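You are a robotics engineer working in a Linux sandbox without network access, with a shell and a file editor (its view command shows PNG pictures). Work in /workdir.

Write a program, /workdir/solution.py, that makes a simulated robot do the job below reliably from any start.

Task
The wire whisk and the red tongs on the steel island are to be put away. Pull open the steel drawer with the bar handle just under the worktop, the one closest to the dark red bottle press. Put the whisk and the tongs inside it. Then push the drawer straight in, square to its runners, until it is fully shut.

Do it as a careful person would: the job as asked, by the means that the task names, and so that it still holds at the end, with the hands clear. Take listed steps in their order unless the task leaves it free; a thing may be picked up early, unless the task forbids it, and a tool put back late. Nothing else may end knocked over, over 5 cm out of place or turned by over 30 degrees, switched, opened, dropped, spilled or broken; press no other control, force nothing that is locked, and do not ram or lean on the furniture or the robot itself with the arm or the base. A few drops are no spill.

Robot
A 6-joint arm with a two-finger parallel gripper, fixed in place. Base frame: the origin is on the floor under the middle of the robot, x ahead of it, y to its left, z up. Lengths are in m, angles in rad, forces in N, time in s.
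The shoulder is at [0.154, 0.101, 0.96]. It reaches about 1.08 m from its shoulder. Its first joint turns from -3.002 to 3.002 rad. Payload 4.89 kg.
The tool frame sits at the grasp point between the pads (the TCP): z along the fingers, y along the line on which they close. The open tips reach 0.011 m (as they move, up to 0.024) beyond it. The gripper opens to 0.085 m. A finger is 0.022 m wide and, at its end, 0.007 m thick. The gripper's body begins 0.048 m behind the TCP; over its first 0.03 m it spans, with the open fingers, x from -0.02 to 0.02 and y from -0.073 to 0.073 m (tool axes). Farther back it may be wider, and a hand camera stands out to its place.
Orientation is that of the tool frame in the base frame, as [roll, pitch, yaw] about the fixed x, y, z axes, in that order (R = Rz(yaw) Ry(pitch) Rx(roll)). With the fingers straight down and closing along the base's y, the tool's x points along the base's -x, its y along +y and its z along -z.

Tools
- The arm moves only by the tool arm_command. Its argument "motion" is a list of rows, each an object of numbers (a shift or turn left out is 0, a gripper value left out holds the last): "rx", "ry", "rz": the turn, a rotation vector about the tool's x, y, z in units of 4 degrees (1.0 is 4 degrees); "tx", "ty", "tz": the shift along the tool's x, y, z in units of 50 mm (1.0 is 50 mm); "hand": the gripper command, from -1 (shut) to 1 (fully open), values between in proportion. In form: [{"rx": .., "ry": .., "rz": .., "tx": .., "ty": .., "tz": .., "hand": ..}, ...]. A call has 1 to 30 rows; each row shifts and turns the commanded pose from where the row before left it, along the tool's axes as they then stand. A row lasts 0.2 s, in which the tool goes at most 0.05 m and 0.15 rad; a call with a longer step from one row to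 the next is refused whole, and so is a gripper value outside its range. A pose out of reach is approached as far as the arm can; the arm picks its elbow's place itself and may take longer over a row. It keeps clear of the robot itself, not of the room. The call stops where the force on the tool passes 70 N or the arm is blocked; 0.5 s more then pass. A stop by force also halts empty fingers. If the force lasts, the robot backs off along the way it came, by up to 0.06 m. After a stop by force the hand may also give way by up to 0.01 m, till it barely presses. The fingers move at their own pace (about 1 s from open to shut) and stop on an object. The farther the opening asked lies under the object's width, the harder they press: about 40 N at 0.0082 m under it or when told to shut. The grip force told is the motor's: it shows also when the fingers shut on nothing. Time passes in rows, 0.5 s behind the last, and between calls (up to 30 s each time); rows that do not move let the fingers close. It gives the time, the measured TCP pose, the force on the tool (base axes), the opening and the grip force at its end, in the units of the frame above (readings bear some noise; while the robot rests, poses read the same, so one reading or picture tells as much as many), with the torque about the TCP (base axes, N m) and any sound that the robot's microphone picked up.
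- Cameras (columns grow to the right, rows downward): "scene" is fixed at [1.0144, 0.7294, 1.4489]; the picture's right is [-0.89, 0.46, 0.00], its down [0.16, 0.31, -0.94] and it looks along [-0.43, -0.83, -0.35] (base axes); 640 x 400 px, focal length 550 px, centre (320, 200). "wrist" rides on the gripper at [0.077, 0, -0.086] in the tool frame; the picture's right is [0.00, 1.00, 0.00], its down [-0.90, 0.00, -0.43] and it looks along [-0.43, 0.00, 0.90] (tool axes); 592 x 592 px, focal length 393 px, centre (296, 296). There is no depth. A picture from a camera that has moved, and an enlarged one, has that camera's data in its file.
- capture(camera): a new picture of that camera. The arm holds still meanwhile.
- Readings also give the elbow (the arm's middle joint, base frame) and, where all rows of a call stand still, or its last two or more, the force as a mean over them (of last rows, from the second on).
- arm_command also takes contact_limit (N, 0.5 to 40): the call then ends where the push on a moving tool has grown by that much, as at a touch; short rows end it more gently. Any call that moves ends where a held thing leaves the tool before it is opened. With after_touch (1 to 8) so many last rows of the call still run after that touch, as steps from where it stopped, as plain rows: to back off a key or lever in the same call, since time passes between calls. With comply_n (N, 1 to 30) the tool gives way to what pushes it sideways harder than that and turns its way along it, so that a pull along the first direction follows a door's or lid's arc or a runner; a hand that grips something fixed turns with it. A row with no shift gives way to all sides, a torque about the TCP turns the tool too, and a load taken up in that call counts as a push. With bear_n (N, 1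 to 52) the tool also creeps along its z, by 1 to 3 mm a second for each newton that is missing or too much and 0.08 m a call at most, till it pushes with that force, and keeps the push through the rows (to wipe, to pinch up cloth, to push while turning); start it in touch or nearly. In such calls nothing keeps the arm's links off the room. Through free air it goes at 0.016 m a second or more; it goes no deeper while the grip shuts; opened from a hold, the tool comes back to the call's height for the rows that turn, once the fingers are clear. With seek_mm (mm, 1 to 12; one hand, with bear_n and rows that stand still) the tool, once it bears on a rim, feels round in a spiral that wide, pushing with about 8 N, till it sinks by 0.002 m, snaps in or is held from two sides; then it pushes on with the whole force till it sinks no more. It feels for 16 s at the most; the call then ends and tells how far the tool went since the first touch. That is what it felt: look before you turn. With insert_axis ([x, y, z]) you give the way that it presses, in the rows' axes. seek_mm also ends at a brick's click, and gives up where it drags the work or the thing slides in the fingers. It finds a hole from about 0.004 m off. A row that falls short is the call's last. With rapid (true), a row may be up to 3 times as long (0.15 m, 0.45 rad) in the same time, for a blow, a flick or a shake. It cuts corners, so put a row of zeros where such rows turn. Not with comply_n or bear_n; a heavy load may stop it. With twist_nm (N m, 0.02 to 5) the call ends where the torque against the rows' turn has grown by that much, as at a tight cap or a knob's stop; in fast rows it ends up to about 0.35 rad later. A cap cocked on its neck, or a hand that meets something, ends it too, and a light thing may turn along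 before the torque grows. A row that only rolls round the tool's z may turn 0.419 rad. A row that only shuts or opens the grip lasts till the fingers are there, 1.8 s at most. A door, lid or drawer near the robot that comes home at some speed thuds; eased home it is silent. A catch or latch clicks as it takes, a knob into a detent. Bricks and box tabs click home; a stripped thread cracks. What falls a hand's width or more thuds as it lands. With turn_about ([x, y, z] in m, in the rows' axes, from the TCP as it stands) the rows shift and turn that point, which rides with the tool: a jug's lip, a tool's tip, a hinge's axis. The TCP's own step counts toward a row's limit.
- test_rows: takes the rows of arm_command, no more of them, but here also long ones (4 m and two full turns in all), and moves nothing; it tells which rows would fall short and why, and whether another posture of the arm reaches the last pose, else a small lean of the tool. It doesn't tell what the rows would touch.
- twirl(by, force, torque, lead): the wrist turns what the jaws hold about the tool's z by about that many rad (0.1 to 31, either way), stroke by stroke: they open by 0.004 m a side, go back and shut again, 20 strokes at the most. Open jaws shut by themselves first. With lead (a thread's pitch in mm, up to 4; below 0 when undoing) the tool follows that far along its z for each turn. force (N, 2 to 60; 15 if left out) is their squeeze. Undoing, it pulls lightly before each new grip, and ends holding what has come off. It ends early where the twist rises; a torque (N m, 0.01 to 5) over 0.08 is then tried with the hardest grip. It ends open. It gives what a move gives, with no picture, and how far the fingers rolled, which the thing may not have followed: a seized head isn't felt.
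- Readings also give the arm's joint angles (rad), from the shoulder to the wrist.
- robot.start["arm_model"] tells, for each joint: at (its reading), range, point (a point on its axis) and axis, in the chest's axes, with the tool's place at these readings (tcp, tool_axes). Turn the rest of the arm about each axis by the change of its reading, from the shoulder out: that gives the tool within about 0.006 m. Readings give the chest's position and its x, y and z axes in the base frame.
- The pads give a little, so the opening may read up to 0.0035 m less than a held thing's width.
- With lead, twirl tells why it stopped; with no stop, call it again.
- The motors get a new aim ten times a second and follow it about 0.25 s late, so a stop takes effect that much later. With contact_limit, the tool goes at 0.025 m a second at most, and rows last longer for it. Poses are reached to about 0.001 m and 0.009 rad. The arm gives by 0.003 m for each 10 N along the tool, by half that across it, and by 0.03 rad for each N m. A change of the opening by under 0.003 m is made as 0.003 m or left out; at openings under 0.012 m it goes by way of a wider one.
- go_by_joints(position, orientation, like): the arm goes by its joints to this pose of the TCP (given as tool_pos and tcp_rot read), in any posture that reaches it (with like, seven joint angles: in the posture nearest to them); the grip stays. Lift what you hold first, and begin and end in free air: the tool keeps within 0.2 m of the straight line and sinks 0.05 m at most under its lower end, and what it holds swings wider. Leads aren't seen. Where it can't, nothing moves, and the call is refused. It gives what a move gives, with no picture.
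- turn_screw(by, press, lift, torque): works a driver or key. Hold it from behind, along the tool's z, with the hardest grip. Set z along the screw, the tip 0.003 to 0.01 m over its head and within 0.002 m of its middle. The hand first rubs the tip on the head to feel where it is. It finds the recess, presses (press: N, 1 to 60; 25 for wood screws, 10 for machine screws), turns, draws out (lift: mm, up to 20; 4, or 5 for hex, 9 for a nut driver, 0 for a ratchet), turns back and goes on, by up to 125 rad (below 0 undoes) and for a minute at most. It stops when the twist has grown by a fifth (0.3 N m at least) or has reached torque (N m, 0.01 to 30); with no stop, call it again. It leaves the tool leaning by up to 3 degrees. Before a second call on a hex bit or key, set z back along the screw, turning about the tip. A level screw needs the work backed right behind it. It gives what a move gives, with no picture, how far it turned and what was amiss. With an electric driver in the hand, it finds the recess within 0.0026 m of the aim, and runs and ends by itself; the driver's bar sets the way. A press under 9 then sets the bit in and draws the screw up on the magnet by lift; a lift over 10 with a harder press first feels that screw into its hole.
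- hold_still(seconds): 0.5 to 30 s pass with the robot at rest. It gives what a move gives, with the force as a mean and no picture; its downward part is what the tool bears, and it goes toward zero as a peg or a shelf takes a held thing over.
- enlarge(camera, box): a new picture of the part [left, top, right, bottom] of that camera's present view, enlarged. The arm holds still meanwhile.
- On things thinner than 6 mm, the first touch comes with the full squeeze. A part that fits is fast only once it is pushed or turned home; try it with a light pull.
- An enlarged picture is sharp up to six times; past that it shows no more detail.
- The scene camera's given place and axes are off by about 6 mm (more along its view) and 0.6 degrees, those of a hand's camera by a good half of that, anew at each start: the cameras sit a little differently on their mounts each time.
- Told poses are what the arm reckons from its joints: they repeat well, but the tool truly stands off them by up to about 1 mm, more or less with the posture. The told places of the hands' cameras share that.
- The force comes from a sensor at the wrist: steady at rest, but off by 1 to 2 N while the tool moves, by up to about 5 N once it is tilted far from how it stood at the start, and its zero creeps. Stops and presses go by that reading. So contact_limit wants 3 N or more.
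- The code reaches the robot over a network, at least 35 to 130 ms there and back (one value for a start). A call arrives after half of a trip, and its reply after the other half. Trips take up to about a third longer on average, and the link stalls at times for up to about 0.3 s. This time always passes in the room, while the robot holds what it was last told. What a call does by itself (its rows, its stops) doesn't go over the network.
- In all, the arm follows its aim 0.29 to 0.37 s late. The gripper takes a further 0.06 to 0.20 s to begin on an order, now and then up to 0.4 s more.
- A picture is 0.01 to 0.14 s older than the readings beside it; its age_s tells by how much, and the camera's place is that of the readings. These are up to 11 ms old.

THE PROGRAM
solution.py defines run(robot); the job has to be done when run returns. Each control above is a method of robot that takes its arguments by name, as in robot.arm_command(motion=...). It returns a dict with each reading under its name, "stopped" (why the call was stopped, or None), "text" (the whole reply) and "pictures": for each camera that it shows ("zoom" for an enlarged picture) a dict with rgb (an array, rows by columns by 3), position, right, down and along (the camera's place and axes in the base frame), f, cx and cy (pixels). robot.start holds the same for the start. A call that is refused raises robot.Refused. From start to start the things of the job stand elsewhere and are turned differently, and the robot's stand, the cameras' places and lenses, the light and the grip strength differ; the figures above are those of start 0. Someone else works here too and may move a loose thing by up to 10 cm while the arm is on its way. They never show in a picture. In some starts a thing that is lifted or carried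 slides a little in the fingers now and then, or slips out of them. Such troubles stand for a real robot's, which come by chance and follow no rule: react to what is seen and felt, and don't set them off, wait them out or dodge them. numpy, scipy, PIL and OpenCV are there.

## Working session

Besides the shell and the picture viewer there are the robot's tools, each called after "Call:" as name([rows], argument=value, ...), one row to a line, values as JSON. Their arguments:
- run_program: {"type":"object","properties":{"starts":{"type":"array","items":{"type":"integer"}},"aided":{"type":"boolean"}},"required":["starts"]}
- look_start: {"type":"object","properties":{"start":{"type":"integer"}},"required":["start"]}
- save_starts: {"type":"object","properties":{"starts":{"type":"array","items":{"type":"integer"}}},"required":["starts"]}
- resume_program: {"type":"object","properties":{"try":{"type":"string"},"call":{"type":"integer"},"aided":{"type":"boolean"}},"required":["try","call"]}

Start 0 reads:
time: 0.0
tool_pos: [0.5094, -0.2329, 1.2272]
tcp_rot: [3.141, 0.0, 3.141]
force: [0.0, 0.0, 0.0]
ft_torque: [0.0, 0.0, 0.0]
gripper_width: 0.0853
grasp_force: 0.0
joint angles: [-0.747, 0.012, 0.0, 1.34, 1.354, 1.571, -0.747]
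elbow: [0.0689, 0.001, 1.3851]
chest position: [0.0, 0.0001, 0.96]
chest axes: [[1.0, 0.0004, 0.0], [-0.0004, 1.0, 0.0], [0.0, 0.0, 1.0]]
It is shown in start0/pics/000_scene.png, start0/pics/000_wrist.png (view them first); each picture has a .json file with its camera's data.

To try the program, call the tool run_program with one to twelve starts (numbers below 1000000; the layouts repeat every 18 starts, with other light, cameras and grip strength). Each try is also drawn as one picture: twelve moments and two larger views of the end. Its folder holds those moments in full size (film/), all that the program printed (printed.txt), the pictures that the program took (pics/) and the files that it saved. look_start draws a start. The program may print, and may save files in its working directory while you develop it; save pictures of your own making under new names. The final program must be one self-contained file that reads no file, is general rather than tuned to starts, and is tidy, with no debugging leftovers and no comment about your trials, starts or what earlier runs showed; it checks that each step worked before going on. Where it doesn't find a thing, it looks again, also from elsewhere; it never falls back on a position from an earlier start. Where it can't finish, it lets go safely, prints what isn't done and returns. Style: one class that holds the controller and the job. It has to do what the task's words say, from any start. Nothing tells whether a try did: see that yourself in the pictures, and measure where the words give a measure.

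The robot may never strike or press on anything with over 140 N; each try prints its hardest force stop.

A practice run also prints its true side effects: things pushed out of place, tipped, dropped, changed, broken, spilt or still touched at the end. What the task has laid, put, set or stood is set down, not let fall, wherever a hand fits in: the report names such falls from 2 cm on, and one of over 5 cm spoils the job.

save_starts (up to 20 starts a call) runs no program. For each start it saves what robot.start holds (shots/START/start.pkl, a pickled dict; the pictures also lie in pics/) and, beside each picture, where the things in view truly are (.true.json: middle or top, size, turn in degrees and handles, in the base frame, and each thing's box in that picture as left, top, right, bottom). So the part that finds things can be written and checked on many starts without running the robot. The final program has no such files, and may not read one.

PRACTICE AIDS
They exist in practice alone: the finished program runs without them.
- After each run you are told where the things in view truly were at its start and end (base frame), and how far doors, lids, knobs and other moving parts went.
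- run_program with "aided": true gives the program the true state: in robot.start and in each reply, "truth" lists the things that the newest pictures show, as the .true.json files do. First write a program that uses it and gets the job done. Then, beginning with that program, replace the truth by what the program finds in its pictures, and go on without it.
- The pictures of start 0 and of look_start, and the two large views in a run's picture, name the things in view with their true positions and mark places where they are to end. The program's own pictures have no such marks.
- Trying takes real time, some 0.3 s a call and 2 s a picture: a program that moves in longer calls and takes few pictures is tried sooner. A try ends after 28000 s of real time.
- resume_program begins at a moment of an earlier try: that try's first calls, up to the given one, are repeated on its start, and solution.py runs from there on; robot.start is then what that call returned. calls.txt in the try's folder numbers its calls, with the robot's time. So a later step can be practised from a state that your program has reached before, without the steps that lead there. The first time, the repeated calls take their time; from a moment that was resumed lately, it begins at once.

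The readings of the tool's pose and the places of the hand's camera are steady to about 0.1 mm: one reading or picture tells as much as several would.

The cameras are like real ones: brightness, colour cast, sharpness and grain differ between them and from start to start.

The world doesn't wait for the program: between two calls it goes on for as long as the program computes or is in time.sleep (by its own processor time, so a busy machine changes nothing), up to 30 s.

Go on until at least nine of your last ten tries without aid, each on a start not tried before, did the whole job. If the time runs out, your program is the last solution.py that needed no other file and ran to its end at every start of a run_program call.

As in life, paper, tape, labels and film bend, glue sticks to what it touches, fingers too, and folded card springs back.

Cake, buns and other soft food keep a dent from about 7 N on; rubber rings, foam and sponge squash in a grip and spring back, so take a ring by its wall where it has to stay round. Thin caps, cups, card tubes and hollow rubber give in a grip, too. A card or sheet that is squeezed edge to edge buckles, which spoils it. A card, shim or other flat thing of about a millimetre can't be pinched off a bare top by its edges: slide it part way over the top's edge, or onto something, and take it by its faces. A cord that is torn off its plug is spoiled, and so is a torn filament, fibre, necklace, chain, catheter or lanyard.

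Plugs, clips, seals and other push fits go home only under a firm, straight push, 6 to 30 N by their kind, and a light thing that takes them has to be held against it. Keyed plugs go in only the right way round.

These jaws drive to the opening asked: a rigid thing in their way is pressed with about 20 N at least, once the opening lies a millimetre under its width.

```bash
cd /workdir; ls -laR . | head -50; cat start0/pics/*.json; nproc; free -g; python3 -c "import cv2, numpy, scipy; print(cv2.__version__, numpy.__version__, scipy.__version__)"; pip list 2>/dev/null
```

```text
.:
total 16
drwxr-xr-x  4 agent agent 4096 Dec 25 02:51 .
drwxr-xr-x 22 root  root  4096 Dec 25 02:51 ..
drwxr-xr-x  2 agent agent 4096 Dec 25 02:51 pics
drwxr-xr-x  3 agent agent 4096 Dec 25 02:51 start0

./pics:
total 8
drwxr-xr-x 2 agent agent 4096 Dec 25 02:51 .
drwxr-xr-x 4 agent agent 4096 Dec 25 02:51 ..

./start0:
total 12
drwxr-xr-x 3 agent agent 4096 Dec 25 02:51 .
drwxr-xr-x 4 agent agent 4096 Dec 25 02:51 ..
drwxr-xr-x 2 agent agent 4096 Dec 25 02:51 pics

./start0/pics:
total 892
drwxr-xr-x 2 agent agent   4096 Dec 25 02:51 .
drwxr-xr-x 3 agent agent   4096 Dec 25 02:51 ..
-rw-r--r-- 1 agent agent    198 Jan  1  1970 000_scene.json
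-rw-r--r-- 1 agent agent 396140 Jan  1  1970 000_scene.png
-rw-r--r-- 1 agent agent    196 Jan  1  1970 000_wrist.json
-rw-r--r-- 1 agent agent 497640 Jan  1  1970 000_wrist.png
{"position": [1.0144, 0.7294, 1.4489], "right": [-0.8889, 0.4582, 0.0], "down": [0.1614, 0.3131, -0.9359], "along": [-0.4288, -0.8319, -0.3523], "f": 549.5, "cx": 320.0, "cy": 200.0, "age_s": 0.024}{"position": [0.4332, -0.2344, 1.3135], "right": [-0.0001, 1.0, 0.0011], "down": [0.9026, -0.0005, 0.4305], "along": [0.4305, 0.001, -0.9026], "f": 392.7, "cx": 296.0, "cy": 296.0, "age_s": 0.043}2
               total        used        free      shared  buff/cache   available
Mem:               3           0           3           0           0           3
Swap:              0           0           0
4.12.0 2.3.5 1.16.1
```

View /workdir/start0/pics/000_scene.png

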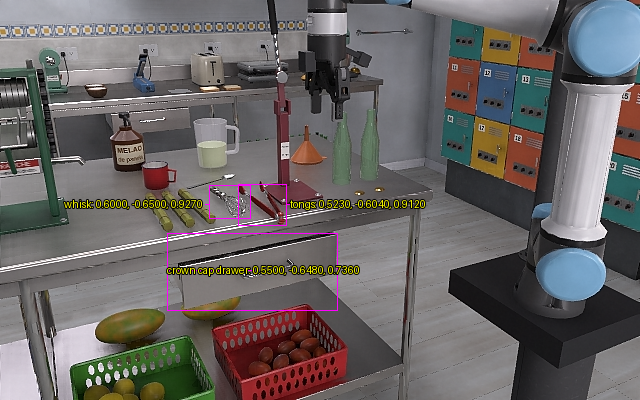

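View /workdir/start0/pics/000_wrist.png

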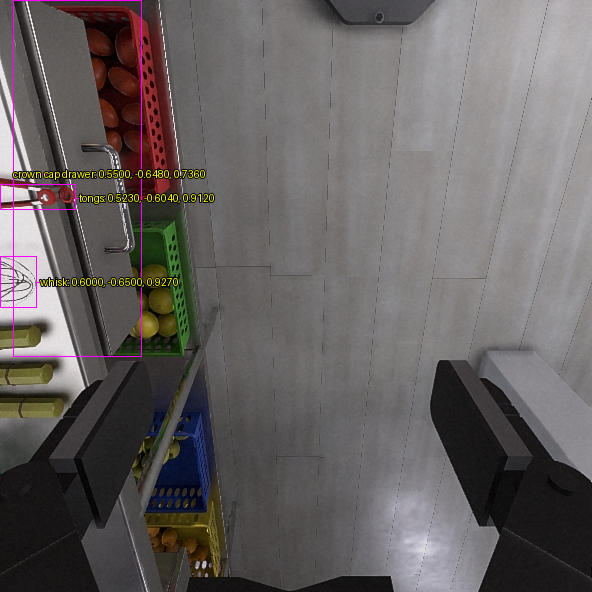

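Call:
save_starts(starts=[0,1,2,3,4,5,6,7,8,9,10,11,12,13,14,15,16,17])

```text
shots/0: start.pkl, pics/000_scene.true.json, pics/000_wrist.true.json
shots/1: start.pkl, pics/000_scene.true.json, pics/000_wrist.true.json
shots/2: start.pkl, pics/000_scene.true.json, pics/000_wrist.true.json
shots/3: start.pkl, pics/000_scene.true.json, pics/000_wrist.true.json
shots/4: start.pkl, pics/000_scene.true.json, pics/000_wrist.true.json
shots/5: start.pkl, pics/000_scene.true.json, pics/000_wrist.true.json
shots/6: start.pkl, pics/000_scene.true.json, pics/000_wrist.true.json
shots/7: start.pkl, pics/000_scene.true.json, pics/000_wrist.true.json
shots/8: start.pkl, pics/000_scene.true.json, pics/000_wrist.true.json
shots/9: start.pkl, pics/000_scene.true.json, pics/000_wrist.true.json
shots/10: start.pkl, pics/000_scene.true.json, pics/000_wrist.true.json
shots/11: start.pkl, pics/000_scene.true.json, pics/000_wrist.true.json
shots/12: start.pkl, pics/000_scene.true.json, pics/000_wrist.true.json
shots/13: start.pkl, pics/000_scene.true.json, pics/000_wrist.true.json
shots/14: start.pkl, pics/000_scene.true.json, pics/000_wrist.true.json
shots/15: start.pkl, pics/000_scene.true.json, pics/000_wrist.true.json
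shots/16: start.pkl, pics/000_scene.true.json, pics/000_wrist.true.json
shots/17: start.pkl, pics/000_scene.true.json, pics/000_wrist.true.json
```

```bash
cd /workdir; ls shots/0/pics; cat shots/0/pics/000_scene.true.json; echo; cat shots/0/pics/000_wrist.true.json; echo; python3 -c "
import pickle
d=pickle.load(open('shots/0/start.pkl','rb'))
for k,v in d.items():
    if k=='pictures':
        for c,p in v.items():
            print(c,{a:(b.shape if a=='rgb' else b) for a,b in p.items()})
    else: print(k,repr(v))
"
```

```text
000_scene.json
000_scene.png
000_scene.true.json
000_wrist.json
000_wrist.png
000_wrist.true.json
{"time_s": 0.0, "things": [{"name": "crown cap drawer", "centre": [0.55, -0.648, 0.736], "handles": [[0.55, -0.47, 0.765]], "moves": "slides", "axis": [0.0, 1.0, 0.0], "now": 0.0, "shut_open": [0.0, 0.32], "box": [167, 233, 337, 310]}, {"name": "whisk", "centre": [0.6, -0.65, 0.927], "size": [0.289, 0.056, 0.053], "yaw": 90.0, "tilt": 0, "foot_top_z": [0.9, 0.953], "handles": [[0.602, -0.73, 0.914]], "box": [209, 185, 250, 218]}, {"name": "tongs", "centre": [0.523, -0.604, 0.912], "size": [0.269, 0.045, 0.03], "yaw": -92.0, "tilt": 2, "foot_top_z": [0.893, 0.932], "handles": [[0.509, -0.572, 0.911]], "box": [238, 184, 286, 225]}]}
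{"time_s": 0.0, "things": [{"name": "crown cap drawer", "centre": [0.55, -0.648, 0.736], "handles": [[0.55, -0.47, 0.765]], "moves": "slides", "axis": [0.0, 1.0, 0.0], "now": 0.0, "shut_open": [0.0, 0.32], "box": [13, 0, 141, 356]}, {"name": "whisk", "centre": [0.6, -0.65, 0.927], "size": [0.289, 0.056, 0.053], "yaw": 90.0, "tilt": 0, "foot_top_z": [0.9, 0.953], "handles": [[0.602, -0.73, 0.914]], "box": [0, 256, 36, 307]}, {"name": "tongs", "centre": [0.523, -0.604, 0.912], "size": [0.269, 0.045, 0.03], "yaw": -92.0, "tilt": 2, "foot_top_z": [0.893, 0.932], "handles": [[0.509, -0.572, 0.911]], "box": [0, 184, 75, 209]}]}
stopped None
text 'time: 0.0\ntool_pos: [0.5094, -0.2329, 1.2272]\ntcp_rot: [3.141, 0.0, 3.141]\nforce: [0.0, 0.0, 0.0]\nft_torque: [0.0, 0.0, 0.0]\ngripper_width: 0.0853\ngrasp_force: 0.0\njoint angles: [-0.747, 0.012, 0.0, 1.34, 1.354, 1.571, -0.747]\nelbow: [0.0689, 0.001, 1.3851]\nchest position: [0.0, 0.0001, 0.96]\nchest axes: [[1.0, 0.0004, 0.0], [-0.0004, 1.0, 0.0], [0.0, 0.0, 1.0]]'
time 0.0
tool_pos [0.5094, -0.2329, 1.2272]
tcp_rot [3.141, 0.0, 3.141]
force [0.0, 0.0, 0.0]
ft_torque [0.0, 0.0, 0.0]
gripper_width 0.0853
grasp_force 0.0
joint angles [-0.747, 0.012, 0.0, 1.34, 1.354, 1.571, -0.747]
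elbow [0.0689, 0.001, 1.3851]
chest position [0.0, 0.0001, 0.96]
chest axes [[1.0, 0.0004, 0.0], [-0.0004, 1.0, 0.0], [0.0, 0.0, 1.0]]
scene {'position': array([1.0144, 0.7294, 1.4489]), 'right': array([-0.8889,  0.4582,  0.    ]), 'down': array([ 0.1614,  0.3131, -0.9359]), 'along': array([-0.4288, -0.8319, -0.3523]), 'f': 549.5, 'cx': 320.0, 'cy': 200.0, 'age_s': 0.024, 'rgb': (400, 640, 3)}
wrist {'position': array([ 0.4332, -0.2344,  1.3135]), 'right': array([-1.0e-04,  1.0e+00,  1.1e-03]), 'down': array([ 9.026e-01, -5.000e-04,  4.305e-01]), 'along': array([ 0.4305,  0.001 , -0.9026]), 'f': 392.7, 'cx': 296.0, 'cy': 296.0, 'age_s': 0.043, 'rgb': (592, 592, 3)}
arm_model {'at': [-0.74665, 0.01309, 0.0, 1.34076, 1.35385, 1.57045, -0.74648], 'range': [[-2.96706, 2.96706], [-1.65806, 1.95477], [0.0, 0.0], [0.03491, 2.86234], [-1.15192, 4.76475], [-2.96706, 2.96706], [-3.05433, 3.05433]], 'point': [[0.06, 0.0, 0.0], [0.1537, 0.1013, 0.0], [0.1537, 0.1013, 0.0], [0.0688, 0.0014, 0.425], [0.3498, -0.2586, 0.5094], [0.436, -0.1654, 0.5094], [0.5095, -0.2333, 0.4094]], 'axis': [[0.0, 0.0, 1.0], [0.6792, 0.734, 0.0], [0.0, 0.0, 0.0], [0.6792, 0.734, 0.0], [-0.6792, -0.734, 0.0], [-0.734, 0.6792, 0.0], [0.0003, 0.0003, -1.0]], 'slides': [False, False, False, False, False, False, False], 'tcp': [0.5095, -0.2332, 0.2673], 'tool_axes': [[-1.0, 0.0001, -0.0003], [0.0001, 1.0, 0.0003], [0.0003, 0.0003, -1.0]]}
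```

```bash
cd /workdir; python3 -c "
import pickle,numpy as np,cv2
for name,rng in (('a',range(0,6)),('b',range(6,12)),('c',range(12,18))):
    ims=[]
    for s in rng:
        d=pickle.load(open(f'shots/{s}/start.pkl','rb'))
        im=d['pictures']['scene']['rgb'][:,:,::-1].copy()
        cv2.putText(im,str(s),(5,25),0,0.9,(0,255,255),2)
        ims.append(im)
    cv2.imwrite(f'pics/scene_{name}.png',np.vstack([np.hstack(ims[i:i+2]) for i in (0,2,4)]))
ims=[]
for s in range(18):
    d=pickle.load(open(f'shots/{s}/start.pkl','rb'))
    im=cv2.resize(d['pictures']['wrist']['rgb'][:,:,::-1].copy(),(296,296),interpolation=cv2.INTER_AREA)
    cv2.putText(im,str(s),(5,25),0,0.9,(0,255,255),2)
    ims.append(im)
cv2.imwrite('pics/wrist_all.png',np.vstack([np.hstack(ims[i:i+6]) for i in (0,6,12)]))
"
```

```text
(no output)
```

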